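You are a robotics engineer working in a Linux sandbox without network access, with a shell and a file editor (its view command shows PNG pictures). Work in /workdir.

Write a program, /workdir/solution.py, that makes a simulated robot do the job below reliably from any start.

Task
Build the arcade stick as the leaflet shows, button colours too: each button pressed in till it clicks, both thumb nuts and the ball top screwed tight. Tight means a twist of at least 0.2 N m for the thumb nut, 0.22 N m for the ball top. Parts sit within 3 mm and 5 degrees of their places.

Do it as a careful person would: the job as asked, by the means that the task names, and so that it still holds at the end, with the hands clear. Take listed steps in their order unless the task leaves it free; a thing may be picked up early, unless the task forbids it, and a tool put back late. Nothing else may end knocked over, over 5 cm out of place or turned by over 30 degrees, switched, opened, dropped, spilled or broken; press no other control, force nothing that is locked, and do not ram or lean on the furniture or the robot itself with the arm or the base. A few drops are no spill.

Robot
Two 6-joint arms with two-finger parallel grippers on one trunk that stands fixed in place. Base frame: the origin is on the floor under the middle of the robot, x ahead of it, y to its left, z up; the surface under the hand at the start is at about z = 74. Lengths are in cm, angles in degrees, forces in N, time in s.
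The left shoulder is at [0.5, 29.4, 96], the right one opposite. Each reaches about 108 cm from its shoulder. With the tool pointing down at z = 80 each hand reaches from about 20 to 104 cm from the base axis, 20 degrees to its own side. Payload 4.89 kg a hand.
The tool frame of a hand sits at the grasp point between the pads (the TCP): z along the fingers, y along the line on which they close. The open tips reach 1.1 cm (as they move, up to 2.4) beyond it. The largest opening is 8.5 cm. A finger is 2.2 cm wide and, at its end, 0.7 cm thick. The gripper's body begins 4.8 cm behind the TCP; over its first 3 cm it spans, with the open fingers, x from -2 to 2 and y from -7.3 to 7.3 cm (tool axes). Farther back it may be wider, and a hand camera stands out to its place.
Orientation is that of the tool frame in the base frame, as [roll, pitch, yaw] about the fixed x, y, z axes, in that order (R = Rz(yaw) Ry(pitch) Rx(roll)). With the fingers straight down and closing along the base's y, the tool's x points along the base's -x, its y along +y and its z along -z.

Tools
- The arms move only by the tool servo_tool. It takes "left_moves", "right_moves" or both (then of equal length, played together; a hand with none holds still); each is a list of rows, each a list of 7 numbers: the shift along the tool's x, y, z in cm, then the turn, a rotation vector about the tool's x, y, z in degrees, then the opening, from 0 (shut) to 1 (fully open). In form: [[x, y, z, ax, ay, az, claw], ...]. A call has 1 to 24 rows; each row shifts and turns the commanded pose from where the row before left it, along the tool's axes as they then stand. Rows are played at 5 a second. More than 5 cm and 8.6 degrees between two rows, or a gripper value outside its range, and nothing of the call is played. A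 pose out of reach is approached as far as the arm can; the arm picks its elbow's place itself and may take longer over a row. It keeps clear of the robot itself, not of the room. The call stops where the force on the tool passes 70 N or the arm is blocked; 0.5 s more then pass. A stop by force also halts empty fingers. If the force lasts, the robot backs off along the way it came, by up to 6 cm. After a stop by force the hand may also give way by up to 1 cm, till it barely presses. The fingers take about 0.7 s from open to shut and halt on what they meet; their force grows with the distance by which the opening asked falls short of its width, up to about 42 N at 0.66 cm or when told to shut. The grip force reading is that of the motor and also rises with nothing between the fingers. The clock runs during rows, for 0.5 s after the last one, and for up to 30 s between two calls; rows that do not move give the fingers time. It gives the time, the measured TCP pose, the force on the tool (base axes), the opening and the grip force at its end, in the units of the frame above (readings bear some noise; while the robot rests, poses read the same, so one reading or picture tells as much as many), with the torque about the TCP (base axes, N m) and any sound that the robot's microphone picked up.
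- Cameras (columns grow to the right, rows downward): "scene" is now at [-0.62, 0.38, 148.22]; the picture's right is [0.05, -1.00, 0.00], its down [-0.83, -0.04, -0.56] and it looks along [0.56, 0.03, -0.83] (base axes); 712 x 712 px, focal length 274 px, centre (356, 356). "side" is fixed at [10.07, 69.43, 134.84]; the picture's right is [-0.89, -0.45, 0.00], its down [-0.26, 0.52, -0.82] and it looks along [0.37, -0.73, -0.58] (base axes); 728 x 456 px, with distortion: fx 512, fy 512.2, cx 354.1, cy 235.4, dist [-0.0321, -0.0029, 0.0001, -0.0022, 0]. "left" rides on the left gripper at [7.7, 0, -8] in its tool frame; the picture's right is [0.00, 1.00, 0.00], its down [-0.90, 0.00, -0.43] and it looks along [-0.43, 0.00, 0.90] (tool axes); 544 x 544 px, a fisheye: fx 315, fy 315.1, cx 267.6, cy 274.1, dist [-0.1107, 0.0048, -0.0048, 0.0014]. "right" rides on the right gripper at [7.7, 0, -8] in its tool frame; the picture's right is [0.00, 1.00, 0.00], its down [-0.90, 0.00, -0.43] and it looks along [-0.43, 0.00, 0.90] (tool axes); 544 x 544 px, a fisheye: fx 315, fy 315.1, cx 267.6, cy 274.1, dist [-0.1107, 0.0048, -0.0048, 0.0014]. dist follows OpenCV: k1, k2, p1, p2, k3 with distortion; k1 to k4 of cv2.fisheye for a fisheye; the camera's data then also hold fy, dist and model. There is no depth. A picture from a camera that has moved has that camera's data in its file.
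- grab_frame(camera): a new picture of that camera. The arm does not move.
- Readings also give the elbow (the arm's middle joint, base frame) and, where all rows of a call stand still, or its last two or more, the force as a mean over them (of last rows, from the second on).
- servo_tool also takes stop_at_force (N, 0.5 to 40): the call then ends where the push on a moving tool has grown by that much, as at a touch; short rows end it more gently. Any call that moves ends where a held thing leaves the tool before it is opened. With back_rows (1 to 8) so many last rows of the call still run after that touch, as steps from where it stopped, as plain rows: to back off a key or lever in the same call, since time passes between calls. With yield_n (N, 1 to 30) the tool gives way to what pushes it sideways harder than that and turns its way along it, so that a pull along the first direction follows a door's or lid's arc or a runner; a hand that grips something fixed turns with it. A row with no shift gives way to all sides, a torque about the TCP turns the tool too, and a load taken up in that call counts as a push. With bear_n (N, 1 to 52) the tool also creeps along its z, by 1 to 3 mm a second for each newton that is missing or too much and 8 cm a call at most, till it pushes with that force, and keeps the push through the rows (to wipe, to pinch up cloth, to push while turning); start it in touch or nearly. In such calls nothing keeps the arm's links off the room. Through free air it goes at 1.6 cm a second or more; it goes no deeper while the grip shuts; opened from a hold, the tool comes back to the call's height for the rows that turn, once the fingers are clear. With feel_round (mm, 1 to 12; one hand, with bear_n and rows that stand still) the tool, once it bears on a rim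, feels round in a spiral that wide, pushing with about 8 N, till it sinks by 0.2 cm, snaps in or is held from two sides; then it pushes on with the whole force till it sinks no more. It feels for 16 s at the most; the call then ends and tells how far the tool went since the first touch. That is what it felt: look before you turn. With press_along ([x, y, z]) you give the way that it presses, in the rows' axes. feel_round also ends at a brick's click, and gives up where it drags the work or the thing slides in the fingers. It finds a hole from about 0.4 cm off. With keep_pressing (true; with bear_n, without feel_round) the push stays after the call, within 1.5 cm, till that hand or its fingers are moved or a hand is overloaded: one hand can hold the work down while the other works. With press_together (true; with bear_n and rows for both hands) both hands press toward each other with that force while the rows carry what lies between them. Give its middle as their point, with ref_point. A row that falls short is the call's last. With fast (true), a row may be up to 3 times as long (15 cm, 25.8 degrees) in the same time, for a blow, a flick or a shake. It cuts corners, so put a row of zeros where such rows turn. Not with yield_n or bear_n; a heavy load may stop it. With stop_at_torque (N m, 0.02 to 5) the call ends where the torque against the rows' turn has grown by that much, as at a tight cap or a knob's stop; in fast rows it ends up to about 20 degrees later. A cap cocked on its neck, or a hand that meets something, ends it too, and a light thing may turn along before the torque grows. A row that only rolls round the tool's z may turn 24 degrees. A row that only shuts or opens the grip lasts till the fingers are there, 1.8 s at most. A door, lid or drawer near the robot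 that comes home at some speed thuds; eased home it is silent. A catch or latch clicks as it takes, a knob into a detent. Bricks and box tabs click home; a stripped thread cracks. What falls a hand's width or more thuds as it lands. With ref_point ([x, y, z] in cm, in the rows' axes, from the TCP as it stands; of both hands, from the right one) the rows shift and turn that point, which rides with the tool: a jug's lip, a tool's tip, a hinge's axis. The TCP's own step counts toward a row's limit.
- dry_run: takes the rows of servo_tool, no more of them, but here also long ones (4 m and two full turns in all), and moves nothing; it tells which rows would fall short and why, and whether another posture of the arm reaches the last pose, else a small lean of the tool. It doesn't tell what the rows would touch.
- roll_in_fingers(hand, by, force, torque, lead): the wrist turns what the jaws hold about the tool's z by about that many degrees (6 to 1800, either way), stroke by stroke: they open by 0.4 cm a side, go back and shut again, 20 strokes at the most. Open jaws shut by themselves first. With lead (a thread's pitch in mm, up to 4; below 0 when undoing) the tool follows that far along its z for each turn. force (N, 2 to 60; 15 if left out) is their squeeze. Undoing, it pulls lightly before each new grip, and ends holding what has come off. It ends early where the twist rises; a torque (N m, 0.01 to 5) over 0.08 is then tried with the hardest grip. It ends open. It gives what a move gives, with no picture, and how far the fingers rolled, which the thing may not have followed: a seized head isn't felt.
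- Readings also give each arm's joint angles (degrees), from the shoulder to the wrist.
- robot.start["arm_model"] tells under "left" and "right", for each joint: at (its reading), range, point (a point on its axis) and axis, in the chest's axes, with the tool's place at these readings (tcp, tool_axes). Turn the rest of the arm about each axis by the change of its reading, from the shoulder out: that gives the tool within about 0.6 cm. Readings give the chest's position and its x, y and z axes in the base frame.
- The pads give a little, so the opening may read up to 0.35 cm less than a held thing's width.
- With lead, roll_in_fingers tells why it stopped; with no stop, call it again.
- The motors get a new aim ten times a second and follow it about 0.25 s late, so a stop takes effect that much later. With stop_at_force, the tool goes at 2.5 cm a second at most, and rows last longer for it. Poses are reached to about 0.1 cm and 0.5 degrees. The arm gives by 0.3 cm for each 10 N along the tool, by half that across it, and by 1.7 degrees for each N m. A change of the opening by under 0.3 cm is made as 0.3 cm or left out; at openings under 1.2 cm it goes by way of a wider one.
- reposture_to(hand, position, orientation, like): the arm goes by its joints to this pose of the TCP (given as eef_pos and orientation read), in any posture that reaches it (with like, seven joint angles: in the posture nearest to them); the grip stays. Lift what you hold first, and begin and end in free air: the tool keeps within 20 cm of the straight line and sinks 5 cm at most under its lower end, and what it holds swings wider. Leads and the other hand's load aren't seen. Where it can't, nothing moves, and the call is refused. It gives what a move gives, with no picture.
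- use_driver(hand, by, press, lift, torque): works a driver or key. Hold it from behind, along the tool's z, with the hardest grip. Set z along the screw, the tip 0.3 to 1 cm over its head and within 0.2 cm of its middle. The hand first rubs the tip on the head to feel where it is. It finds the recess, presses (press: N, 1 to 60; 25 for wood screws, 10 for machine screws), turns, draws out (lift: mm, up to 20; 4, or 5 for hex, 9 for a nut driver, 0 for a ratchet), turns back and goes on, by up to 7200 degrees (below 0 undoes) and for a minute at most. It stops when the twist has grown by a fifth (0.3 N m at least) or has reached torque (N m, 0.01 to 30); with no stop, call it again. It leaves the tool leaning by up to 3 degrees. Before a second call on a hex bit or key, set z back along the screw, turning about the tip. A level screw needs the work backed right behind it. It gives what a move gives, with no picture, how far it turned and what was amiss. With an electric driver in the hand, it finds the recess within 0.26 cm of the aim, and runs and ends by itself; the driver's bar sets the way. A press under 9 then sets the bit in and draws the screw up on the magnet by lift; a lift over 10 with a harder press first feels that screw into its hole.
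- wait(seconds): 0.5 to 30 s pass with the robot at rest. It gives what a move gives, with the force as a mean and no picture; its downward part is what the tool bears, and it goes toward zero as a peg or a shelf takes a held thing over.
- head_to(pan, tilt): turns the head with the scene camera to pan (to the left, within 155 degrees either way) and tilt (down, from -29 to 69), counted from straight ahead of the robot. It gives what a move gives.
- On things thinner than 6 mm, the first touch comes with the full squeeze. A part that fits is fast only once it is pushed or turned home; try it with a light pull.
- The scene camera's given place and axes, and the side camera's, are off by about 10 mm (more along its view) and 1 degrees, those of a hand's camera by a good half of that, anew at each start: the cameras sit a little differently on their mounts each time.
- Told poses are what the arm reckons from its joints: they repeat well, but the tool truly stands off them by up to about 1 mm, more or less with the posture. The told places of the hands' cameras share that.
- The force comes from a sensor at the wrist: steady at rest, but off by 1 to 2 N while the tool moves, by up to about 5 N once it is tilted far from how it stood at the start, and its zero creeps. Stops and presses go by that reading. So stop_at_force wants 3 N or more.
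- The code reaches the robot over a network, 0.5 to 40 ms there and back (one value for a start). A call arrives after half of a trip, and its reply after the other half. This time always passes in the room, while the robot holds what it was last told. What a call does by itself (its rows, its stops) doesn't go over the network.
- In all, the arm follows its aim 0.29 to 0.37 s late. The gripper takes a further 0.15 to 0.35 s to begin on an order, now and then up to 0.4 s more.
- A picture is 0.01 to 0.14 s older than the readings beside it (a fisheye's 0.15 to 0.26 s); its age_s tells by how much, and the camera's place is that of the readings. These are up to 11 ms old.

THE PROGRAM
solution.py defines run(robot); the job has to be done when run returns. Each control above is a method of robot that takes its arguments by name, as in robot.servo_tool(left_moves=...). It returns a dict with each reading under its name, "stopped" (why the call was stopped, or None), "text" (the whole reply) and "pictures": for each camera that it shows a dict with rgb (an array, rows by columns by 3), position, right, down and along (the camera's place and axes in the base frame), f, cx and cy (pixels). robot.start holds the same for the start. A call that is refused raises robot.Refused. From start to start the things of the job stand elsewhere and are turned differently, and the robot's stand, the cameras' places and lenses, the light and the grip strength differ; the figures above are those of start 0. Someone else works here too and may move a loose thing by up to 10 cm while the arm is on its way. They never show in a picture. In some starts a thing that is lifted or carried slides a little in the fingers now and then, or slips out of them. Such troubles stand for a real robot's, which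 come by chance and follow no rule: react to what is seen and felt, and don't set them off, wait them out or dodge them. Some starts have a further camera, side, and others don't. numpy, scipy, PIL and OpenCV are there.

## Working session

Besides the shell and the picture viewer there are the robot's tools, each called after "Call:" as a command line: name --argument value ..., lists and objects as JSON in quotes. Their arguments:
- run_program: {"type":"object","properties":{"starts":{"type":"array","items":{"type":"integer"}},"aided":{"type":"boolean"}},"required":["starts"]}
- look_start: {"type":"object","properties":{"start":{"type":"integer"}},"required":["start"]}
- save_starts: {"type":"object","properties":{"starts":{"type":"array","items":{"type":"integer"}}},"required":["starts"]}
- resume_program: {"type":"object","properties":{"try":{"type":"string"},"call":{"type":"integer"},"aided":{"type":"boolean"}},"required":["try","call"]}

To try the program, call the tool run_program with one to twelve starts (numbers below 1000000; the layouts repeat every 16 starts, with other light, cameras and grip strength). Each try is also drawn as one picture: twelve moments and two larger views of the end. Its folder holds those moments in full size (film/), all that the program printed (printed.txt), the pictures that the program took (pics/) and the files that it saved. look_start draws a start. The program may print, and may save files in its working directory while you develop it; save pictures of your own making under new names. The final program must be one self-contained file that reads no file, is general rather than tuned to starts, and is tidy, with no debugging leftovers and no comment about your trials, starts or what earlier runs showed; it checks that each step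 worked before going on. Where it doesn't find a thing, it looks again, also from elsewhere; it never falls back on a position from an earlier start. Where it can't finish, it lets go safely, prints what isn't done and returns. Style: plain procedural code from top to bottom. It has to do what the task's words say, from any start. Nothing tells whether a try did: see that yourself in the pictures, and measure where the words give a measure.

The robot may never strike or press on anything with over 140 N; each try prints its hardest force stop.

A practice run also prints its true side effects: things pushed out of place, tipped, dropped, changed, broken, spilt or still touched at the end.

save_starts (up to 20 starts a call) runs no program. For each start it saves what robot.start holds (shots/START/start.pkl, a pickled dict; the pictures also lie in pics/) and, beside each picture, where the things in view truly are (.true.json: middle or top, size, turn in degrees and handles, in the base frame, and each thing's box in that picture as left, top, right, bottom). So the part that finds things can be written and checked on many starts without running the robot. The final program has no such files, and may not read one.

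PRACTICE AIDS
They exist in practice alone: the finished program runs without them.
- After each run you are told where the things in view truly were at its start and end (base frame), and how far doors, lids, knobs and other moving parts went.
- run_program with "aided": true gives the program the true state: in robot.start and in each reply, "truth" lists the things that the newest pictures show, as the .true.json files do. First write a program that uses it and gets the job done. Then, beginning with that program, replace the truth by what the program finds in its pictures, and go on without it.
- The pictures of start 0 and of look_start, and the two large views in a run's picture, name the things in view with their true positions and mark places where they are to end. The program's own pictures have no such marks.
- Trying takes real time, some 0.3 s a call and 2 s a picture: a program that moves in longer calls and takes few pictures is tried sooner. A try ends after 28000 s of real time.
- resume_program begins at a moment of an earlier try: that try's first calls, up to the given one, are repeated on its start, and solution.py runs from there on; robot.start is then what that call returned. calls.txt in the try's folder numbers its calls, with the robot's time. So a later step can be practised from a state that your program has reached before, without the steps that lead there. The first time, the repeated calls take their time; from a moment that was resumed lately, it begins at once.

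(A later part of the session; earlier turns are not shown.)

```bash
cd /workdir && cat src/10_base.py src/20_motion.py src/30_camera.py
```

```text
"""Builds the arcade stick of the leaflet. Lengths are in cm, angles in degrees, forces in N."""
from itertools import product
from types import SimpleNamespace

import cv2
import numpy as np
from scipy.optimize import least_squares
from scipy.spatial.transform import Rotation

# ---------------------------------------------------------------- the robot

UP = np.array([0.0, 0.0, 1.0])
DOWN = np.diag([-1.0, 1.0, -1.0])             # tool frame with the fingers straight down
CAMERA_PLACE = np.array([7.7, 0.0, -8.0])     # hand camera, in the tool frame
CAMERA_LOOK = np.array([-0.432, 0.0, 0.902])
FULL_GAP = 8.5
GIVE = np.array([0.015, 0.015, 0.04])         # how far the arm gives, per N
TWIST_GIVE = 1.7                              # and per N m
TABLE_HEIGHT = 74.0
HIGH = 30.0                                   # a TCP this far over the tray clears the leaflet too
CRUISE = 12.0                                 # one this far over it clears the kit

# ---------------------------------------------------------------- the kit
# Panel and case share one frame: x to the right, y to the back, z = 0 on the upper face or rim.

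TRAY_THICKNESS = 0.6
TRAY_HANDLES = [(x, y) for x in (-38.8, 38.8) for y in np.arange(-10.4, -1.7, 0.7)]
PANEL_THICKNESS = 0.4
PANEL_ON_RAILS = 2.2                          # its upper face over the tray, as delivered
CASE_HEIGHT = 4.7
CASE_HALF = (12.5, 8.0)
LEVER_PLACE = (-7.5, -0.5)
BOARD_PLACE = (4.0, 0.0)
STUDS = [(-10.8, -6.3), (10.8, 6.3)]
PANEL_WEB = (0.1, -1.25)                      # solid panel near its middle
BUTTONS = [("white", (-3.0, 5.7)), ("black", (0.5, 5.7)), ("white", (4.0, 5.7)),
           ("blue", (-1.8, 0.0)), ("red", (2.0, 1.4)), ("yellow", (5.8, 1.4)), ("green", (9.6, 0.6)),
           ("blue", (-1.8, -3.9)), ("red", (2.0, -2.5)), ("yellow", (5.8, -2.5)), ("green", (9.6, -3.3))]
BUTTON_TOP = 0.79
HOLE_RADIUS = {"white": 1.2, "black": 1.2, "blue": 1.5, "red": 1.5, "yellow": 1.5, "green": 1.5}


# ---------------------------------------------------------------- geometry

def rotation(vector):
    return Rotation.from_rotvec(vector, degrees=True).as_matrix()


def rotation_vector(matrix):
    return Rotation.from_matrix(matrix).as_rotvec(degrees=True)


def spin(yaw):
    return rotation([0, 0, yaw])


def unit(v):
    return v / (np.linalg.norm(v, axis=-1, keepdims=True) + 1e-12)


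def wrap(angle, period=360):
    return (angle + period / 2) % period - period / 2


def heading(v):
    return np.degrees(np.arctan2(v[1], v[0]))


def angle_between(a, b):
    return np.degrees(np.arccos(np.clip(unit(a) @ unit(b), -1, 1)))


def swing(a, b):
    """The shortest rotation that takes direction a to direction b, as a rotation vector."""
    axis = np.cross(a, b)
    if np.linalg.norm(axis) < 1e-9:
        axis = np.cross(a, [0.6, 0.8, 0.0])
    return unit(axis) * angle_between(a, b)


def pose(pos, rot):
    return SimpleNamespace(pos=np.array(pos, float), rot=np.array(rot, float))


def point_of(frame, x, y, z=0.0):
    return frame.pos + frame.rot @ [x, y, z]


def seen_from(frame, points):
    return (points - frame.pos) @ frame.rot


def level_distance(a, b):
    return np.linalg.norm(np.asarray(a)[..., :2] - np.asarray(b)[..., :2], axis=-1)


def tilt_of(frame):
    return angle_between(frame.rot[:, 2], UP)


def level_pose(frame, z):
    return pose([frame.pos[0], frame.pos[1], z], spin(heading(frame.rot[:, 0])))


def compose(a, b):
    return pose(a.pos + a.rot @ b.pos, a.rot @ b.rot)


def inverse(a):
    return pose(-a.rot.T @ a.pos, a.rot.T)


def nudged(frame, change):
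    return pose(frame.pos + change[:3], rotation(change[3:]) @ frame.rot)


def tool_rotation(yaw, pitch=0.0):
    """Fingers down at this yaw; a positive pitch swings the hand's camera side upward."""
    return spin(yaw) @ rotation([0, pitch, 0]) @ DOWN


def tip_reach(gap):
    """How far the finger tips stand beyond the TCP."""
    return float(np.interp(gap, [1.7, 3.45, 5.13, 6.84, 8.5], [2.42, 2.33, 2.08, 1.7, 1.1]))


# ---------------------------------------------------------------- moving an arm

def require(condition, trouble):
    """Ends the present try at a step if something is amiss."""
    if not condition:
        raise RuntimeError(trouble)


def new_arm(robot, side):
    """aim is the commanded pose, held the part in the fingers, hint where the present step's part was left
    or lost, mount the error of the camera's told place, and popped whether a button was heard to come loose."""
    joint = robot.start["arm_model"][side]["point"][0]
    arm = SimpleNamespace(robot=robot, side=side, base=np.array(joint[:2]), reply=robot.start,
                          claw=1.0, held=None, hint=None, popped=False, mount=np.zeros(6),
                          tray=TABLE_HEIGHT + TRAY_THICKNESS)
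    arm.aim = tool_pose(arm)
    return arm


def reading(arm, name):
    return arm.reply[f"{arm.side}_{name}"]


def tool_pose(arm):
    rot = Rotation.from_euler("xyz", reading(arm, "orientation"), degrees=True).as_matrix()
    return pose(reading(arm, "eef_pos"), rot)


def natural_yaw(arm, pos):
    """The yaw at which the last joint is in the middle of its range."""
    away = pos[:2] - arm.base
    offset = np.degrees(np.arcsin(min(1.0, 13.3 / np.linalg.norm(away))))
    return heading(away) + (offset if arm.side == "left" else -offset)


def yaw_and_lean(arm, tool):
    lean = swing(-UP, tool.rot[:, 2])
    yaw = heading(-(rotation(-lean) @ tool.rot)[:, 0])
    middle = natural_yaw(arm, tool.pos)
    return middle + wrap(yaw - middle), lean


def path(arm, start, end, step=4.8, turn_step=8.4):
    """Poses along a straight way, a row apart; the wrist turns the way that keeps it in range."""
    (yaw0, lean0), (yaw1, lean1) = yaw_and_lean(arm, start), yaw_and_lean(arm, end)
    turn = abs(yaw1 - yaw0) + np.linalg.norm(lean1 - lean0)
    count = max(1, int(np.ceil(max(np.linalg.norm(end.pos - start.pos) / step, turn / turn_step))))
    return [pose(start.pos + s * (end.pos - start.pos),
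                 rotation(lean0 + s * (lean1 - lean0)) @ tool_rotation(yaw0 + s * (yaw1 - yaw0)))
            for s in np.arange(1, count + 1) / count]


def rows_for(start, poses, claw):
    rows = []
    for target in poses:
        step = compose(inverse(start), target)
        rows.append([*step.pos.tolist(), *rotation_vector(step.rot).tolist(), float(claw)])
        start = target
    return rows


def reaches(arm, *corners):
    """Whether the arm can go through these poses, one after the other."""
    poses = [arm.aim]
    for corner in corners:
        poses += path(arm, poses[-1], corner, 30, 60)
    rows = rows_for(arm.aim, poses[1:], arm.claw)
    return "every row is in reach" in arm.robot.dry_run(**{f"{arm.side}_moves": rows})["text"]


def play(arm, poses, **options):
    """Leads the tool through the poses. Returns False if it was stopped on the way."""
    for first in range(0, len(poses), 24):
        part = poses[first:first + 24]
        rows = rows_for(arm.aim, part, arm.claw)
        arm.reply = arm.robot.servo_tool(**{f"{arm.side}_moves": rows}, **options)
        arm.popped |= "pop" in arm.reply["text"].partition("heard")[2].split("\n")[0]
        if arm.reply["stopped"]:
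            now = tool_pose(arm)
            nearest = min([arm.aim] + part, key=lambda p: np.linalg.norm(rotation_vector(p.rot.T @ now.rot)))
            arm.aim = pose(now.pos, nearest.rot)
            return False
        arm.aim = part[-1]
    return True


def move(arm, *targets, gap=None, step=4.8):
    """Moves through free air and comes to rest; the last bit is slow, which makes it exact."""
    if gap is not None:
        arm.claw = gap / FULL_GAP
    for corners in (targets, targets[-1:]):
        poses, start = [], arm.aim
        for corner in corners:
            *way, end = path(arm, start, corner, step)
            back = (way[-1] if way else start).pos - end.pos
            if np.linalg.norm(back) > 0.6:
                way.append(pose(end.pos + 0.3 * unit(back), end.rot))
            poses += way + [end]
            start = end
        arrived = play(arm, poses + [end])
        now = tool_pose(arm)
        drift = rotation_vector(now.rot @ arm.aim.rot.T)
        arm.aim = pose(now.pos, rotation(drift * (0.4 if np.linalg.norm(drift) < 1 else 1)) @ arm.aim.rot)
        check_grip(arm)
        require(arrived, "the hand was stopped on its way")
        if np.linalg.norm(now.pos - end.pos) < 0.3 and np.linalg.norm(drift) < 1:
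            return
    require(np.linalg.norm(now.pos - end.pos) < 0.6 and np.linalg.norm(drift) < 2, "the hand did not get to its place")


def note_let_go(arm):
    if arm.held:
        arm.hint, arm.held = compose(tool_pose(arm), arm.held).pos, None


def check_grip(arm):
    held = arm.held
    if held and reading(arm, "finger_gap") < held.width - 0.5:
        note_let_go(arm)
        require(False, f"the {held.shape.name} slipped out of the fingers")


def at_height(tool, z):
    return pose([tool.pos[0], tool.pos[1], z], tool.rot)


def travel(arm, target, height, **options):
    """Goes up to this height at least, across, and down to the target."""
    height = max(height, target.pos[2])
    corners = [at_height(arm.aim, height)] if arm.aim.pos[2] < height - 0.3 else []
    corners += [at_height(target, height)] if target.pos[2] < height - 0.3 else []
    move(arm, *corners, target, **options)


def feel_down(arm, z, force=4, step=0.25):
    """Goes slowly down to z or to a touch, and returns the height of the TCP."""
    play(arm, path(arm, arm.aim, at_height(arm.aim, z), step), stop_at_force=force)
    check_grip(arm)
    return tool_pose(arm).pos[2]


def press(arm, force, rows=3, **options):
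    """Pushes down with this force and returns the height of the TCP."""
    play(arm, [arm.aim] * rows, bear_n=force, press_along=(-UP @ arm.aim.rot).tolist(), **options)
    now = tool_pose(arm)
    arm.aim = pose(now.pos - GIVE * np.abs(reading(arm, "contact_force")) * UP, arm.aim.rot)
    check_grip(arm)
    return now.pos[2]


def push(arm, force, low):
    """Presses for as long as the TCP sinks and is above low. Returns its height."""
    height = np.inf
    for _ in range(6):
        before, height = height, press(arm, force)
        if not low < height < before - 0.1:
            break
    return height


def relax(arm):
    """Takes back the load with which the hand bears on something, be it a push or a twist."""
    for _ in range(2):
        now = tool_pose(arm)
        load = np.r_[GIVE * reading(arm, "contact_force"), TWIST_GIVE * np.array(reading(arm, "torque"))]
        arm.aim = nudged(now, -load)
        play(arm, [now, now])


def set_gap(arm, gap):
    arm.claw = gap / FULL_GAP
    play(arm, [arm.aim])
    return reading(arm, "finger_gap")


def touch_height(arm, spot, margin):
    """Feels with the shut finger tips how high the surface near this spot is."""
    tool = pose(spot + tip_reach(0) * UP, arm.aim.rot)
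    move(arm, at_height(tool, max(arm.aim.pos[2], tool.pos[2] + margin)), gap=0)
    set_gap(arm, 0)
    move(arm, at_height(tool, tool.pos[2] + margin))
    return feel_down(arm, tool.pos[2] - min(margin, 1.2), 3, 0.2) - tip_reach(0)


# ---------------------------------------------------------------- pictures

def mounted(view, mount):
    """The view with the camera's told place corrected for how it sits on its mount."""
    corrected = SimpleNamespace(**vars(view))
    corrected.pos = view.told.pos + view.told.rot @ mount[:3]
    corrected.rot = view.told.rot @ rotation(mount[3:])
    return corrected


def look(arm):
    picture = arm.robot.grab_frame(camera=arm.side)["pictures"][arm.side]
    told = pose(picture["position"], np.transpose([picture["right"], picture["down"], picture["along"]]))
    view = SimpleNamespace(rgb=np.asarray(picture["rgb"], np.uint8), told=told, dist=picture["dist"],
                           focal=np.array([picture["f"], picture["fy"]]),
                           centre=np.array([picture["cx"], picture["cy"]]),
                           tool=tool_pose(arm), gap=reading(arm, "finger_gap"))
    return mounted(view, arm.mount)


def viewpoint(target, distance, yaw, pitch=0.0):
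    """The tool pose that puts the target in the middle of the hand's picture."""
    rot = tool_rotation(yaw, pitch)
    return pose(target - rot @ (CAMERA_LOOK * distance + CAMERA_PLACE), rot)


def lens(view, theta):
    k, t = view.dist, theta * theta
    return 1 + t * (k[0] + t * (k[1] + t * (k[2] + t * k[3])))


def project(view, points):
    q = (points - view.pos) @ view.rot
    radius = np.hypot(q[..., 0], q[..., 1]) + 1e-9
    theta = np.minimum(np.arctan2(radius, q[..., 2]), 1.3)
    return view.centre + view.focal * q[..., :2] * (theta * lens(view, theta) / radius)[..., None]


def rays(view, pixels):
    q = (np.asarray(pixels, float) - view.centre) / view.focal
    theta = bent = np.linalg.norm(q, axis=-1)
    for _ in range(10):
        theta = bent / lens(view, theta)
    return np.concatenate([unit(q) * np.sin(theta)[..., None], np.cos(theta)[..., None]], -1) @ view.rot.T


def on_level(view, pixels, z):
    direction = rays(view, pixels)
    return view.pos + direction * ((z - view.pos[2]) / np.minimum(direction[..., 2], -0.05))[..., None]


def in_picture(view, pixels):
    size = np.array(view.rgb.shape[1::-1])
    inside = np.all((pixels > 4) & (pixels < size - 5), axis=-1)
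    return inside & (np.linalg.norm((pixels - view.centre) / view.focal, axis=-1) < 0.87)


def sample(image, pixels):
    pixels = pixels.astype(np.float32)
    return cv2.remap(image, pixels[..., 0], pixels[..., 1], cv2.INTER_LINEAR)


def level_grid(centre, half, cell):
    """Points on a level square; rows run along y, columns along x."""
    steps = np.arange(-int(half / cell), int(half / cell) + 1) * cell
    return np.stack(np.meshgrid(steps, steps, [0.0]), -1)[:, :, 0] + centre


# ---------------------------------------------------------------- finding things by their edges
# An outline is a list of edge points; each row holds the point, the direction in which one
# leaves the face there, the edge's tangent, and whether the face is brighter (1) or darker (-1)
# than what lies beyond, or either (0).

def outline_rows(points, outward, polarity):
    return np.column_stack([points, outward, np.cross(UP, outward), np.full(len(points), polarity)])


def circle(x, y, z, radius, polarity, hole=False):
    a = np.linspace(0, 2 * np.pi, int(14 + 18 * radius), endpoint=False)
    radial = np.column_stack([np.cos(a), np.sin(a), 0 * a])
    return outline_rows([x, y, z] + radius * radial, -radial if hole else radial, polarity)


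def rectangle(x, y, z, half_x, half_y, polarity, spacing=0.3):
    sides = []
    for outward, distance, length in [((1, 0), half_x, half_y), ((-1, 0), half_x, half_y),
                                      ((0, 1), half_y, half_x), ((0, -1), half_y, half_x)]:
        outward = np.array([*outward, 0.0])
        along = np.linspace(0.15 - length, length - 0.15, int(2 * length / spacing) + 1)[:, None]
        points = [x, y, z] + distance * outward + along * np.cross(UP, outward)
        sides.append(outline_rows(points, np.tile(outward, (len(points), 1)), polarity))
    return np.vstack(sides)


def projected_edges(view, edges, frame):
    """The edge points in the picture, their outward normals there, and which of them are in sight."""
    points = edges[:, :3] @ frame.rot.T + frame.pos
    pixels = project(view, points)
    normals = unit(project(view, points + 0.01 * edges[:, 6:9] @ frame.rot.T) - pixels)[:, ::-1] * [1, -1]
    outward = project(view, points + 0.01 * edges[:, 3:6] @ frame.rot.T) - pixels
    normals *= np.where((outward * normals).sum(1) < 0, -1, 1)[:, None]
    return pixels, normals, in_picture(view, pixels) & ~behind_hand(view, points)


def edge_field(image):
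    """Edge direction at each pixel as a complex number of twice its angle; weak edges count less."""
    image = cv2.GaussianBlur(image.astype(np.float32), (0, 0), 0.8)
    gx, gy = (cv2.Sobel(image, cv2.CV_32F, *order, scale=1 / 8) for order in ((1, 0), (0, 1)))
    weight = 1 / ((gx ** 2 + gy ** 2).sum(2) + 40)
    real, imaginary = (cv2.GaussianBlur(f.sum(2) * weight, (0, 0), 0.8) for f in (gx ** 2 - gy ** 2, 2 * gx * gy))
    return real + 1j * imaginary


def edge_offsets(view, pixels, normals, polarity, reach):
    """For each pixel, how far along its normal the best step in colour lies, and how high it is."""
    steps = np.arange(-reach - 1.5, reach + 1.6, 0.5)
    line, image = pixels[:, None] + steps[:, None] * normals[:, None], view.rgb.astype(np.float32)
    profile = np.mean([sample(image, line + normals[:, None, ::-1] * [aside, -aside]) for aside in (-1, 0, 1)], 0)

    def rise(values):
        change = values[:, :-4] - values[:, 4:]
        return np.where(polarity[:, None] == 0, np.sqrt((change ** 2).mean(2)), polarity[:, None] * change.mean(2))

    height = rise(profile)
    score = height if reach > 2 else rise((profile / 255) ** 2.2)     # blur is even only in linear light
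    best = score[:, 1:-1].argmax(1) + 1
    rows = np.arange(len(best))
    before, peak, after = score[rows, best - 1], score[rows, best], score[rows, best + 1]
    fine = np.clip(0.5 * (before - after) / np.minimum(before - 2 * peak + after, -1e-9), -1, 1)
    return steps[best + 2] + 0.5 * fine, np.where(peak >= np.maximum(before, after), height[rows, best], 0)


def fit_edges(views, edges_of, start, spread, reaches, contrast=8):
    """Refines a pose till its edges lie on those of the pictures. spread tells how far each of
    x, y, z and the three turns may be off. The result's support is the share of edges found."""
    change, stiffness = np.zeros(6), 1 / np.maximum(np.array(spread, float), 1e-3) ** 2
    for reach in reaches:
        frame, matches = nudged(start, change), []
        for view in views:
            edges = edges_of(view, frame)
            pixels, normals, seen = projected_edges(view, edges, frame)
            if seen.any():
                offset, height = edge_offsets(view, pixels[seen], normals[seen], edges[seen, 9], reach)
                goal = (pixels[seen] * normals[seen]).sum(1) + offset
                matches.append((view, edges[seen, :3], normals[seen], goal, height > contrast))
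        if not matches:
            return SimpleNamespace(pos=start.pos, rot=start.rot, support=0.0, count=0)

        def misses(trial):
            f = nudged(start, trial)
            return np.concatenate([(project(v, p @ f.rot.T + f.pos) * n).sum(1) - g for v, p, n, g, _ in matches])

        found = np.concatenate([m[4] for m in matches])
        miss = misses(change)
        slopes = np.column_stack([(misses(change + 0.01 * e) - miss) / 0.01 for e in np.eye(6)])
        step, scale = np.zeros(6), max(0.4, reach / 4)
        for _ in range(6):
            weighted = slopes.T * (found / (1 + ((miss + slopes @ step) / scale) ** 2) / (3 * scale) ** 2)
            step = -np.linalg.solve(weighted @ slopes + np.diag(stiffness), weighted @ miss + stiffness * change)
        change = change + step
    frame = nudged(start, change)
    good = found & (np.abs(misses(change)) < 1.0)
    return SimpleNamespace(pos=frame.pos, rot=frame.rot, support=good.mean(), count=int(good.sum()))


def match_outline(view, outline, plane, reach, turns, cell, barred=None):
    """Searches the plane of a pose for a flat outline, but not at the places for which barred holds.
    Returns the best poses, the best first."""
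    margin = int(np.linalg.norm(outline[:, :2], axis=1).max() / cell) + 1
    grid = level_grid(np.zeros(3), reach + margin * cell, cell) @ plane.rot.T + plane.pos
    pixels = project(view, grid)
    field = edge_field(sample(view.rgb, pixels)) * in_picture(view, pixels)
    if barred:
        field[barred(grid)] = 0
    found = []
    for turn in turns:
        points, normals = outline[:, :3] @ spin(turn).T, outline[:, 3:6] @ spin(turn).T
        cells = tuple((np.round(points[:, 1::-1] / cell).astype(int) + margin).T)
        kernel = np.zeros((2 * margin + 1, 2 * margin + 1), complex)
        np.add.at(kernel, cells, (normals[:, :2] @ [1, 1j]) ** 2)
        score = sum(cv2.matchTemplate(np.float32(part(field)), np.float32(part(kernel)), cv2.TM_CCORR)
                    for part in (np.real, np.imag))
        _, best, _, (column, row) = cv2.minMaxLoc(score)
        found.append((best, pose(grid[row + margin, column + margin], plane.rot @ spin(turn))))
    poses = []
    for _, new in sorted(found, key=lambda f: -f[0]):
        if all(np.linalg.norm(new.pos - p.pos) > 1.5 or angle_between(new.rot[:, 0], p.rot[:, 0]) > 20 for p in poses):
            poses.append(new)
    return poses[:5]


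def hand_boxes(gap):
    """The hand as boxes in the tool frame, each given by two opposite corners."""
    tip, half = tip_reach(gap), gap / 2
    boxes = []
    for s in (1, -1):
        boxes += [((-1.12, s * half, tip - 2.0), (1.12, s * (half + 0.75), tip)),
                  ((-1.12, s * half, tip - 3.8), (1.12, s * (half + 1.4), tip - 2.0)),
                  ((-1.9, s * max(half - 0.1, 0), tip - 5.6), (1.9, s * (half + 3.2), tip - 3.8)),
                  ((-2.0, s * min(half, 1.0 + half / 2), -6.0), (2.0, s * 7.3, tip - 5.6))]
    return np.array(boxes + [((-2.0, -7.3, -7.8), (2.0, 7.3, -4.8))])


def behind_hand(view, points):
    """Which of the points the hand hides from its own camera."""
    eye = (view.pos - view.tool.pos) @ view.tool.rot
    sight = (points - view.pos) @ view.tool.rot
    ends = (hand_boxes(view.gap)[:, :, None] - eye) / np.where(np.abs(sight) < 1e-6, 1e-6, sight)
    enter, leave = ends.min(1).max(2), ends.max(1).min(2)
    return ((enter < leave + 0.012) & (enter > 0) & (enter < 1)).any(0)
```

```bash
cd /workdir && cat src/50_bench.py src/60_handle.py
```

```text
# ---------------------------------------------------------------- what lies where

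WRIST_BOXES = np.array([((-4.3, -4.5, -30.0), (4.3, 4.5, -7.8)), ((2.0, -2.5, -10.5), (9.7, 2.5, -6.5))])
LEAFLET_SLOPE = 0.53
SURVEYS = [[(-14, -13), (5, -13), (26, -13), (28, 11), (4, 12)],
           [(16, 4), (34, 6), (34, -14), (16, -14), (-3, -14), (-26, -12), (-26, 10), (-8, 10), (2, 2)]]
LEFT_PLACES = [(-20, -14), (-3, -16), (12, -14), (-28, -4), (-24, 8), (14, 2)]


def new_bench():
    """blobs are the patches of colour seen so far, fitted what stands on the panel, ruled_out the
    places already looked at in vain, and snags the points where a finger met something unseen."""
    fitted = [SimpleNamespace(place=stud, radius=0.4, top=1.2) for stud in STUDS]
    return SimpleNamespace(case=None, panel=None, closed=False, fitted=fitted, shaft=LEVER_PLACE, blobs=[],
                           ruled_out=[], leaflet=np.empty((0, 3)), snags=np.empty((0, 3)))


def facing(bench):
    """The tool's yaw with the camera toward the front of the case."""
    return heading(bench.case.rot[:, 1])


def post(place, bottom, top, radius):
    return np.vstack([circle(place[0], place[1], z, r, 0)[::2, :3]
                      for z in np.arange(top, bottom, -0.9) for r in (radius, radius / 2)])


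def obstacles(arm, bench):
    """Points on everything that the hand has to keep clear of."""
    case = [rectangle(0, 0, z, *CASE_HALF, 0, 0.5)[:, :3] for z in np.arange(0, -CASE_HEIGHT, -0.9)]
    case += [post(thing.place, 0, thing.top, thing.radius) for thing in bench.fitted]
    case += [post(place, -CASE_HEIGHT, -1.5, 0.45) for place in TRAY_HANDLES]
    points = [(np.vstack(case) + PANEL_THICKNESS * UP) @ bench.case.rot.T + bench.case.pos, bench.leaflet, bench.snags]
    if not bench.closed and not (arm.held and arm.held.shape is PANEL):
        points.append(PANEL.outline[:, :3] @ bench.panel.rot.T + bench.panel.pos)
    return np.vstack(points + [post(blob.pos, arm.tray - 0.5, arm.tray + 3, min(blob.radius + 0.1, 1.75))
                               for blob in bench.blobs if not over_case(bench, blob.pos)])


def room(points, tool, gap):
    """How far the hand stays from the nearest of the points; below 0 it hits one."""
    local = seen_from(tool, points[np.linalg.norm(points - tool.pos, axis=1) < 24])
    boxes = np.vstack([hand_boxes(gap), WRIST_BOXES])
    beyond = np.maximum(boxes.min(1)[:, None] - local, local - boxes.max(1)[:, None])
    return (np.linalg.norm(np.maximum(beyond, 0), axis=2) + np.minimum(beyond.max(2), 0)).min(initial=10)


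def off_the_wall(bench, tool):
    """Whether the forearm keeps clear of the wall at the table's right end."""
    return seen_from(bench.case, point_of(tool, 0, 0, -24))[0] < 50


def over_case(bench, pos, margin=0.0):
    return np.all(np.abs(seen_from(bench.case, pos)[..., :2]) < np.add(CASE_HALF, margin), axis=-1)


def find_leaflet(views, bench, cell=0.3):
    """Points on the leaflet: the leaning plane behind the case on which the views agree."""
    def on_plane(x, foot, height):
        local = np.stack([x, foot + LEAFLET_SLOPE * height, height - CASE_HEIGHT - TRAY_THICKNESS], -1)
        return local @ bench.case.rot.T + bench.case.pos

    xs, feet, agreement = np.arange(-40, 40, cell), np.arange(9, 26, 0.4), []
    x, height = np.meshgrid(xs, np.arange(3.5, 17, cell))
    for foot in feet:
        prints = []
        for view in views:
            pixels = project(view, on_plane(x, foot, height))
            grey = sample(view.rgb, pixels).mean(2)
            fine = cv2.GaussianBlur(grey, (0, 0), 0.8) - cv2.GaussianBlur(grey, (0, 0), 3)
            prints.append(fine / np.sqrt(cv2.GaussianBlur(fine ** 2, (0, 0), 3) + 16) * in_picture(view, pixels))
        agreement.append((np.sum(prints, 0) ** 2 - np.sum(np.square(prints), 0)).mean(0) / 2)
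    agreement = np.minimum(cv2.blur(np.array(agreement), (9, 1)), 1.0) - 0.35
    found = []
    for middle in feet[8:-8]:
        for slope in np.arange(-0.26, 0.27, 0.02):
            line = middle + slope * xs
            total = np.cumsum(agreement[np.abs(line - feet[:, None]).argmin(0), np.arange(len(xs))])
            last = (total - np.minimum.accumulate(total)).argmax()
            first = total[:last + 1].argmin()
            found.append((total[last] - total[first], middle, slope, xs[first], xs[last]))
    _, middle, slope, left, right = max(found)
    if right - left < 15:
        middle, slope, left, right = 12.0, 0.0, -25.0, 25.0     # not seen: keep off the whole back
    x, height = np.meshgrid(np.arange(right + 1, min(left, right - 44) - 1, -0.8), np.arange(0, 28, 0.8))
    return on_plane(x, middle + slope * x - 0.4, height).reshape(-1, 3)


def note_blobs(arm, bench, view):
    """Adds the view's patches of colour that may be loose parts on the table or on the panel."""
    level, top = arm.tray + 1.5, bench.case.pos[2] + 1.2
    for blob in find_blobs(view, np.array([*view.tool.pos[:2], level]), 21):
        sight = blob.pos + np.linspace(0, 1, 30)[:, None] * (view.pos - blob.pos)
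        x, y, _ = seen_from(bench.case, blob.pos)
        if not (abs(x) < 48 and -28.5 < y < 26) or np.any(level_distance(bench.leaflet, blob.pos) < 1):
            continue
        if not np.any(over_case(bench, sight, 0.4) & (sight[:, 2] < top)):
            if bench.closed or np.any(np.abs(seen_from(bench.panel, blob.pos)[:2]) > np.add(CASE_HALF, 0.8)):
                bench.blobs.append(blob)
        elif bench.closed:
            blob.pos = on_level(view, project(view, blob.pos), top)
            local = seen_from(bench.case, blob.pos)[:2]
            if over_case(bench, blob.pos) and all(level_distance(local, thing.place) > 1.8 for thing in bench.fitted):
                bench.blobs.append(blob)


def forget_blobs(bench, pos, radius):
    bench.blobs = [blob for blob in bench.blobs if level_distance(blob.pos, pos) > radius]


def survey(arm, bench, stations, turn=0):
    bench.blobs, bench.ruled_out, views = [], [], []
    for x, y in stations:
        target = pose(point_of(bench.case, x, y, 14), tool_rotation(facing(bench) + turn))
        if reaches(arm, target):
            travel(arm, target, target.pos[2], gap=FULL_GAP)
            views.append(look(arm))
    if not len(bench.leaflet):
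        bench.leaflet = find_leaflet(views, bench)
    for view in views:
        note_blobs(arm, bench, view)


def stations_over(arm, place, height, turns):
    """Poses over a place, or as near it as the arm gets, with the wrist turned by these angles."""
    for shift in (0, 2, 4, 6, 9, -3, -6, -9):
        over = np.array([*(place[:2] + shift * unit(unit(place[:2] - arm.base) + [1, 0])), arm.tray + height])
        now = yaw_and_lean(arm, arm.aim)[0]
        yaws = sorted(natural_yaw(arm, over) + np.array(turns), key=lambda yaw: abs(yaw - now))
        stations = [pose(over, tool_rotation(yaw)) for yaw in yaws]
        if reaches(arm, *stations):
            return stations
    return []


def look_closely(arm, bench, place):
    """Two views of a place from different sides."""
    views = []
    for station in stations_over(arm, place, CRUISE + 1.5 * over_case(bench, place), (-35, 35)):
        travel(arm, station, station.pos[2], gap=FULL_GAP)
        views.append(look(arm))
    forget_blobs(bench, place, 7.5)
    known = bench.blobs
    bench.blobs = []
    for view in views:
        note_blobs(arm, bench, view)
    bench.blobs = known + [blob for blob in bench.blobs if level_distance(blob.pos, place) < 13]
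    return views


def likely_places(bench, shape, colour, hint):
    """Where the part may lie, the likeliest place first. One that was lost is searched for before its twin."""
    tint = ("yellow", "white") if shape is NUT else ("black", "grey") if colour == "black" else (colour,)
    blobs = [blob for blob in bench.blobs if blob.colour in tint]
    places = []
    for blob in blobs:
        mates = [mate for mate in blobs if level_distance(mate.pos, blob.pos) < 1.5]
        weights = [0.02 + np.exp(-((mate.radius - 0.93 * shape.radius) / 0.3) ** 2) / (1 + (mate.colour != colour))
                   for mate in mates]
        pos = np.average([mate.pos for mate in mates], axis=0, weights=weights)
        x, y, _ = seen_from(bench.case, pos)
        off_tray = max(0, abs(x) - 38, y - 13, -y - 24)
        doubt = 3 * over_case(bench, pos) if hint is None else level_distance(pos, hint) / 3
        places.append((max(weights) * min(len(mates), 3) ** 0.5 / (1 + off_tray / 2 + doubt), pos))
    return [pos for _, pos in sorted(places, key=lambda place: -place[0])
            if all(level_distance(pos, other) > 1.7 or seen not in (shape.name + colour, "")
                   for other, seen in bench.ruled_out)]


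def is_fitted(bench, part):
    local = seen_from(bench.panel, part.pos)
    return any(level_distance(local, thing.place) < 0.6 and abs(thing.radius - part.shape.radius) < 0.01
               for thing in bench.fitted)


def find_round(arm, bench, shape, colour):
    """Looks for the part at the likely places, and surveys the table anew when they run out."""
    for stations, turn in [(None, 0), (SURVEYS[0], 0), (SURVEYS[1], 0), (SURVEYS[0] + SURVEYS[1], 50)]:
        if stations:
            survey(arm, bench, stations, turn)
        hint = None if stations else arm.hint
        for count in range(6):
            places = [hint] if hint is not None and count == 0 else likely_places(bench, shape, colour, hint)
            if not places:
                break
            views = look_closely(arm, bench, places[0])
            nearby = [pos for pos in likely_places(bench, shape, colour, hint) if level_distance(pos, places[0]) < 2.5]
            near = (nearby + places)[0]
            ground = bench.panel.pos[2] if over_case(bench, near) else arm.tray
            part = views and recognise(views, near, ground, colour, over_case(bench, near))
            if part and part.shape is shape and part.colour == colour and not is_fitted(bench, part):
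                settle(arm, bench, part, ground, views)
                return part
            bench.ruled_out += [(pos, shape.name + colour) for pos in (places[0], near)]
    require(False, f"no {colour} {shape.name} was found")


def settle(arm, bench, part, ground, views):
    """Completes a found part: the level of the ground round it, and which way its top points. Where that
    is a matter of choice, it points to the right, as the hand needs it at the work spot."""
    lowest = lowest_point(part.shape, part)
    levels = [ground] if over_case(bench, part.pos) else [ground, ground - TRAY_THICKNESS, ground + part.shape.stand]
    foot = min(levels, key=lambda level: abs(level - lowest))
    part.ground = min(ground, foot)
    if abs(foot - lowest) < 0.25:
        part.pos[2] += foot - lowest
    forget_blobs(bench, part.pos, max(part.shape.radius, part.shape.half) + 0.5)
    if part.shape is SLEEVE and tilt_of(part) > 84 and part.rot[:, 2] @ bench.case.rot[:, 0] < 0:
        part.rot = part.rot @ rotation([180, 0, 0])
    if part.shape is BALL:
        hole = find_hole(arm, bench, part, views)
        part.rot = np.eye(3) if hole is None else rotation(swing(UP, -hole))
    if tilt_of(part) > 174:
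        part.rot = bench.case.rot @ rotation([0, 179, 0])


def find_hole(arm, bench, ball, views):
    """Looks for the ball's hole from above, then from all sides; unseen, it faces down."""
    holes = [hole for hole in (hole_in_ball(view, ball) for view in views) if hole is not None]
    points = obstacles(arm, bench)
    for turn in (-120, -40, 40, 120):
        station = viewpoint(ball.pos, 19, natural_yaw(arm, ball.pos) + turn, -22)
        if not holes and room(points, station, FULL_GAP) > 1 and off_the_wall(bench, station) and reaches(arm, station):
            travel(arm, station, arm.tray + CRUISE)
            holes = [hole for hole in [hole_in_ball(look(arm), ball)] if hole is not None]
    return unit(np.sum(holes, 0)) if holes else None


def find_in_view(arm, shape, places, height, yaw, barred=None):
    """Looks for a flat part from over each place in turn, and returns it once it is right below."""
    places = [np.array(place[:2], float) for place in places]
    for _ in range(len(places) + 4):
        if not places:
            break
        place = places.pop(0)
        for station in stations_over(arm, place, height, [wrap(yaw - natural_yaw(arm, place))]):
            travel(arm, station, station.pos[2], gap=FULL_GAP)
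            view = look(arm)
            middle = pose(on_level(view, view.centre, arm.tray + shape.height), np.eye(3))
            part = find_flat([view], shape, middle, 6 + 0.7 * height, barred=barred)
            if part and level_distance(part.pos, place) < 0.5 * height - 2:
                return part
            if part:
                places.insert(0, part.pos[:2])
    require(False, f"the {shape.name} was not found")


def find_fallen(arm, bench, shape):
    """Looks where a flat part has left the fingers, if it has; there it may lie tilted on other things."""
    views = arm.hint is not None and look_closely(arm, bench, arm.hint)
    for tilt in (0, 10, 20, 30) if views else ():
        planes = [pose([*arm.hint[:2], arm.tray + shape.height + lift], rotation(spin(azimuth) @ [tilt, 0, 0]))
                  for lift in (0, 1.5, 3, 4.5) for azimuth in range(0, 360, 45 if tilt else 360)]
        fits = [find_flat(views, shape, plane, 11) for plane in planes]
        part = best_supported(fit for fit in fits if fit and fit.pos[2] > arm.tray + shape.height - 1)
        if part:
            return part
    return None


# ---------------------------------------------------------------- taking, carrying, putting down

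LEAN_DOWN, LEAN_UP = -30, 60                  # the pitches between which the hand clears the tray


def grip_option(tool, width, cost=0.0, end=None):
    """A way to take a part. end is the tool's pitch for setting it down, if that is to follow."""
    return SimpleNamespace(pos=tool.pos, rot=tool.rot, width=width, cost=cost, end=end)


def approach(arm, tool):
    return at_height(tool, max(arm.tray + CRUISE - 1, tool.pos[2] + 5))


def choose_grip(arm, bench, options):
    """The grip and the opening that keep the hand clearest of everything else."""
    points = obstacles(arm, bench)

    def merit(choice):
        tool, gap = choice
        turn = abs(yaw_and_lean(arm, tool)[0] - natural_yaw(arm, tool.pos))
        clear = room(points, tool, gap)
        drawback = tool.cost + 1.5 * (clear < 0.05) + 3 * (turn > 160) + turn / 600
        return min(clear, 0.7) + 0.4 * (gap - tool.width) - drawback

    choices = [(tool, tool.width + extra) for tool in options if off_the_wall(bench, tool) for extra in (1.4, 0.7)]
    for tool, gap in sorted(choices, key=merit, reverse=True):
        if reaches(arm, approach(arm, tool), tool):
            return tool, gap
    require(False, "the part is out of reach")


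def grasp(arm, bench, shape, part, tool, gap, hang):
    """Lowers the open fingers round the part and shuts them. hang is how far the part or the
    fingers reach below the TCP."""
    arm.hint = part.pos
    travel(arm, approach(arm, tool), arm.tray + CRUISE - 1, gap=gap)
    if feel_down(arm, tool.pos[2], 5, 0.5) > tool.pos[2] + 0.35:
        tips = [point_of(tool_pose(arm), x, side * (gap / 2 + 0.4), tip_reach(gap))
                for x in (-1, 0, 1) for side in (-1, 1)]
        bench.snags = np.vstack([bench.snags, tips])
        require(False, f"a finger met something beside the {shape.name}")
    shut = set_gap(arm, 0)
    require(abs(shut - tool.width) < 0.4, f"the fingers did not shut on the {shape.name}")
    bench.snags = np.empty((0, 3))
    grip = compose(inverse(tool_pose(arm)), part)
    arm.held = SimpleNamespace(pos=grip.pos, rot=grip.rot, shape=shape, width=shut, gap=gap, hang=hang,
                               pitch=tool.end, home=arm.aim)
    away = min((part.pos - point_of(bench.case, *handle) for handle in TRAY_HANDLES), key=np.linalg.norm) * [1, 1, 0]
    if np.linalg.norm(away) < tool.width / 2 + 1.2 and shape is not PANEL:
        move(arm, pose(arm.aim.pos + 0.2 * UP + 0.8 * unit(away), arm.aim.rot))


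def carry(arm, bench, target):
    """Takes the held part to a tool pose, just over whatever is on the way. The hand leans only once it is there."""
    points, way = obstacles(arm, bench), np.linspace(arm.aim.pos, target.pos, 25)
    spread = 14 if arm.held.shape is PANEL else 5.5
    below = points[(level_distance(points[:, None], way).min(1) < spread) & (points[:, 2] < arm.tray + 9.5)]
    height = max(target.pos[2], below[:, 2].max(initial=arm.tray + 2) + 1.5 + arm.held.hang)
    yaw, lean = yaw_and_lean(arm, target)
    if np.linalg.norm(lean) > 25:
        travel(arm, pose([*target.pos[:2], height], tool_rotation(yaw)), height, step=3.0)
    travel(arm, target, height, step=3.0)


def release(arm, gap):
    """Opens the fingers and lifts the hand straight off."""
    note_let_go(arm)
    set_gap(arm, gap)
    move(arm, at_height(arm.aim, max(arm.tray + CRUISE, arm.aim.pos[2] + 4)))


def put_down(arm, bench):
    """Sets the held part down at its home."""
    home = arm.held.home
    carry(arm, bench, at_height(home, home.pos[2] + 1.5))
    feel_down(arm, home.pos[2] - 0.9, 3, 0.2)
    release(arm, arm.held.gap)


def round_grip(part, rot, depth, floor, cost, end, by_ends=False):
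    """The grip with the finger tips this far beyond the part's middle, but over the floor."""
    width = 2 * (part.shape.half if by_ends else part.shape.radius)
    tool = pose(part.pos - (tip_reach(width) - depth) * rot[:, 2], rot)
    corners = [point_of(tool, x, y * (width / 2 + 1.3), tip_reach(width)) for x in (-1.12, 1.12) for y in (-1, 1)]
    lift = max(0, floor - min(corner[2] for corner in corners))
    return grip_option(at_height(tool, tool.pos[2] + lift), width, cost + lift, end)


def work_spot(arm, bench, pitches=(0, LEAN_DOWN, LEAN_UP)):
    """A free place on the tray before the case, where the hand can lean along its front, and the hand's yaw
    there. Leaning far, the right hand then points to its own side; the other way round its forearm hangs low."""
    points, yaw, choices = obstacles(arm, bench), facing(bench) + 90, []
    for x, y in product(range(10, -16, -2), (-16, -17.5, -14.5, -13)):
        spot = point_of(bench.case, x, y, -CASE_HEIGHT)
        rots = [tool_rotation(yaw, pitch) for pitch in pitches]
        tools = [pose(spot + 1.4 * UP - 2 * rot[:, 2], rot) for rot in rots]
        clear = min([1.2, level_distance(points, spot).min() - 3] + [room(points, tool, 4.8) for tool in tools])
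        choices.append((clear, spot, tools))
    for _, spot, tools in sorted(choices, key=lambda choice: -choice[0]):
        if reaches(arm, *[at_height(tool, arm.tray + CRUISE + 1) for tool in tools], tools[-1]):
            return spot, yaw
    require(False, "there is no place to set a part down")


def resting_pose(held, rot, spot):
    """The tool pose, turned as rot, in which the held round part rests at the spot."""
    middle = spot + resting_height(held.shape, (rot @ held.rot)[:, 2]) * UP
    return pose(middle - rot @ held.pos, rot)


def set_home_upright(arm, bench):
    """Makes the work spot the place where the held round part is to be set down, upright."""
    spot, yaw = work_spot(arm, bench)
    lean = swing((tool_rotation(yaw) @ arm.held.rot)[:, 2], UP)
    lean = unit(lean) * min(np.linalg.norm(lean), 35)
    arm.held.home = resting_pose(arm.held, rotation(lean) @ tool_rotation(yaw), spot)


def stand_up(arm, bench, part):
    """Takes a part that is tilted, lying or hard to reach to the work spot and turns it toward upright
    on the way. Where the hand has no room to lean, the part is only laid there, ready for the next turn."""
    axis, tilt = part.rot[:, 2], tilt_of(part)
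    floor = max(part.ground, arm.tray if tilt < 55 else 0) + 0.12
    options = []
    if tilt < 24:
        for yaw, pitch in product(range(0, 360, 15), (0, 18)):
            rot = rotation(swing(UP, axis)) @ tool_rotation(yaw, pitch)
            options.append(round_grip(part, rot, max(part.shape.depth, 0.2), floor, pitch / 40, pitch))
    else:
        turn = min(90, tilt if tilt < 105 else tilt - 90)
        shallow = max(floor, point_of(part, 0, 0, part.shape.waist)[2] - 0.35)
        for side, (lowest, cost) in product((1, -1), [(floor, 0.0), (shallow, 0.8)]):
            yaw = heading(-side * axis)
            first = min(0, max(LEAN_DOWN, 50 - turn)) if side > 0 else 0
            if LEAN_DOWN <= first + side * turn <= LEAN_UP:
                depth = 0.45 if first + side * turn > 45 else 0.7
                options.append(round_grip(part, tool_rotation(yaw, first), depth, lowest, cost, first + side * turn))
            cost += 1.0 if tilt > 45 else 0.3
            options += [round_grip(part, tool_rotation(yaw, pitch), 0.7, lowest, cost + abs(pitch) / 40, pitch)
                        for pitch in (0, 18, -18)]
        if part.shape is BALL or tilt > 165:
            options += [round_grip(part, tool_rotation(yaw), 0.7, floor, 1.2, 0) for yaw in range(0, 360, 15)]
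        elif 70 < tilt < 110:
            options += [round_grip(part, tool_rotation(heading(axis) + yaw), 0.5, floor, 1.8, 0, by_ends=True)
                        for yaw in (90, -90)]
    tool, gap = choose_grip(arm, bench, options)
    grasp(arm, bench, part.shape, part, tool, gap, 4.3)
    spot, yaw = work_spot(arm, bench)
    if (tool_rotation(0, tool.end) @ arm.held.rot)[0, 2] > 0.3:     # lay its top toward the camera's side
        yaw -= 180
    arm.held.home = resting_pose(arm.held, tool_rotation(yaw, tool.end), spot)
    put_down(arm, bench)


def upright_grip(part, yaw):
    """A washer that is off its stand lies so low that only the corners of the finger tips hold it."""
    if part.shape is not WASHER or part.pos[2] > part.ground + 0.45:
        return round_grip(part, tool_rotation(yaw), part.shape.depth, part.ground + 0.12, 0, 0)
    rot = tool_rotation(yaw, 20)
    return grip_option(pose(part.pos - rot @ [-1.05, 0, 2.25] - 0.35 * UP, rot), 2 * part.shape.radius - 0.1, 0, 20)


def fetch_round(arm, bench, shape, colour):
    """Finds the part, stands it up if need be, and takes it upright."""
    for _ in range(5):
        part = find_round(arm, bench, shape, colour)
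        grip = pose(part.pos + UP, tool_rotation(natural_yaw(arm, part.pos)))
        if tilt_of(part) < 1 and reaches(arm, approach(arm, grip), grip):
            break
        stand_up(arm, bench, part)
    require(tilt_of(part) < 1, f"the {shape.name} would not stand up")
    tool, gap = choose_grip(arm, bench, [upright_grip(part, yaw) for yaw in range(0, 360, 10)])
    hang = max(tool.pos[2] - part.pos[2] + shape.half, tip_reach(2 * shape.radius))
    grasp(arm, bench, shape, part, tool, gap, hang)
    arm.held.pos[1] = 0
    if abs(part.ground - arm.tray) > 0.3:
        set_home_upright(arm, bench)


def flat_grips(shape, part):
    """The ways to take the lever unit or the board. By the ends of its long header, the board can
    only be set down elsewhere."""
    if shape is LEVER:
        grips = [((0, 0, -1.4), turn, 5.3, 0) for turn in (0, 90, 180, 270)]
    else:
        grips = [((x, 0, 0), turn, 3.6, abs(x) / 8) for x in (0, -0.8, 0.8, -1.6, 1.6) for turn in (0, 180)]
        grips += [((0, y, 0.2), turn, 5.46, 1.0) for y in (-0.5, -1.4) for turn in (90, 270)]
    options = []
    for (tips, turn, width, cost), pitch in product(grips, (0, 15, -15)):
        rot = tool_rotation(turn, pitch)
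        grip = pose(tips + abs(pitch) / 60 * UP - tip_reach(width) * rot[:, 2], rot)
        options.append(grip_option(compose(part, grip), width, cost + abs(pitch) / 5, pitch if cost >= 1 else None))
    return options


def fetch_flat(arm, bench, shape, near):
    """Finds the lever unit or the board, first near this place before the case, and takes it."""
    for _ in range(3):
        places = [point_of(bench.case, x, y) for x, y in [near] + LEFT_PLACES]
        part = (find_fallen(arm, bench, shape)
                or find_in_view(arm, shape, places, CRUISE + 1, facing(bench), lambda pos: over_case(bench, pos)))
        part = fit_flat(look_closely(arm, bench, part.pos), shape, part, [0.4, 0.4, 0.3, 3, 3, 3])
        require(part.support > shape.least - 0.1, f"the {shape.name} has been moved")
        bench.blobs = [blob for blob in bench.blobs if np.any(np.abs(seen_from(part, blob.pos)[:2]) > shape.size + 0.7)]
        if tilt_of(part) < 3:
            part = level_pose(part, part.pos[2])
        tool, gap = choose_grip(arm, bench, flat_grips(shape, part))
        grasp(arm, bench, shape, part, tool, gap, tool.pos[2] - part.pos[2] + shape.height)
        if tool.end is None:
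            return
        spot, yaw = work_spot(arm, bench, [tool.end])
        rot = tool_rotation(yaw, tool.end)
        arm.held.home = pose(spot + shape.height * UP - rot @ arm.held.pos, rot)
        put_down(arm, bench)
    require(False, f"the {shape.name} is hemmed in")


def held_over(arm, frame):
    """The tool pose that brings the held part into this pose."""
    return compose(frame, inverse(arm.held))


def insert(arm, goal, enough, force, spiral, touch=3):
    """Lowers the held part to the goal. If it stops above enough, the hand pushes, and then feels for
    the way in. Both are heights of the part. Returns the height that it reached."""
    drop = -(arm.aim.rot @ arm.held.pos)[2]
    height = feel_down(arm, goal + drop, touch, 0.2) - drop
    if height > enough:
        height = push(arm, force, enough + drop) - drop
    if height > enough:
        press(arm, force, feel_round=spiral)
        relax(arm)
        height = push(arm, force, enough + drop) - drop
    require(height < enough, f"the {arm.held.shape.name} did not go in")
    if height < goal - 0.3:
        move(arm, at_height(arm.aim, goal + drop))
    return height
```

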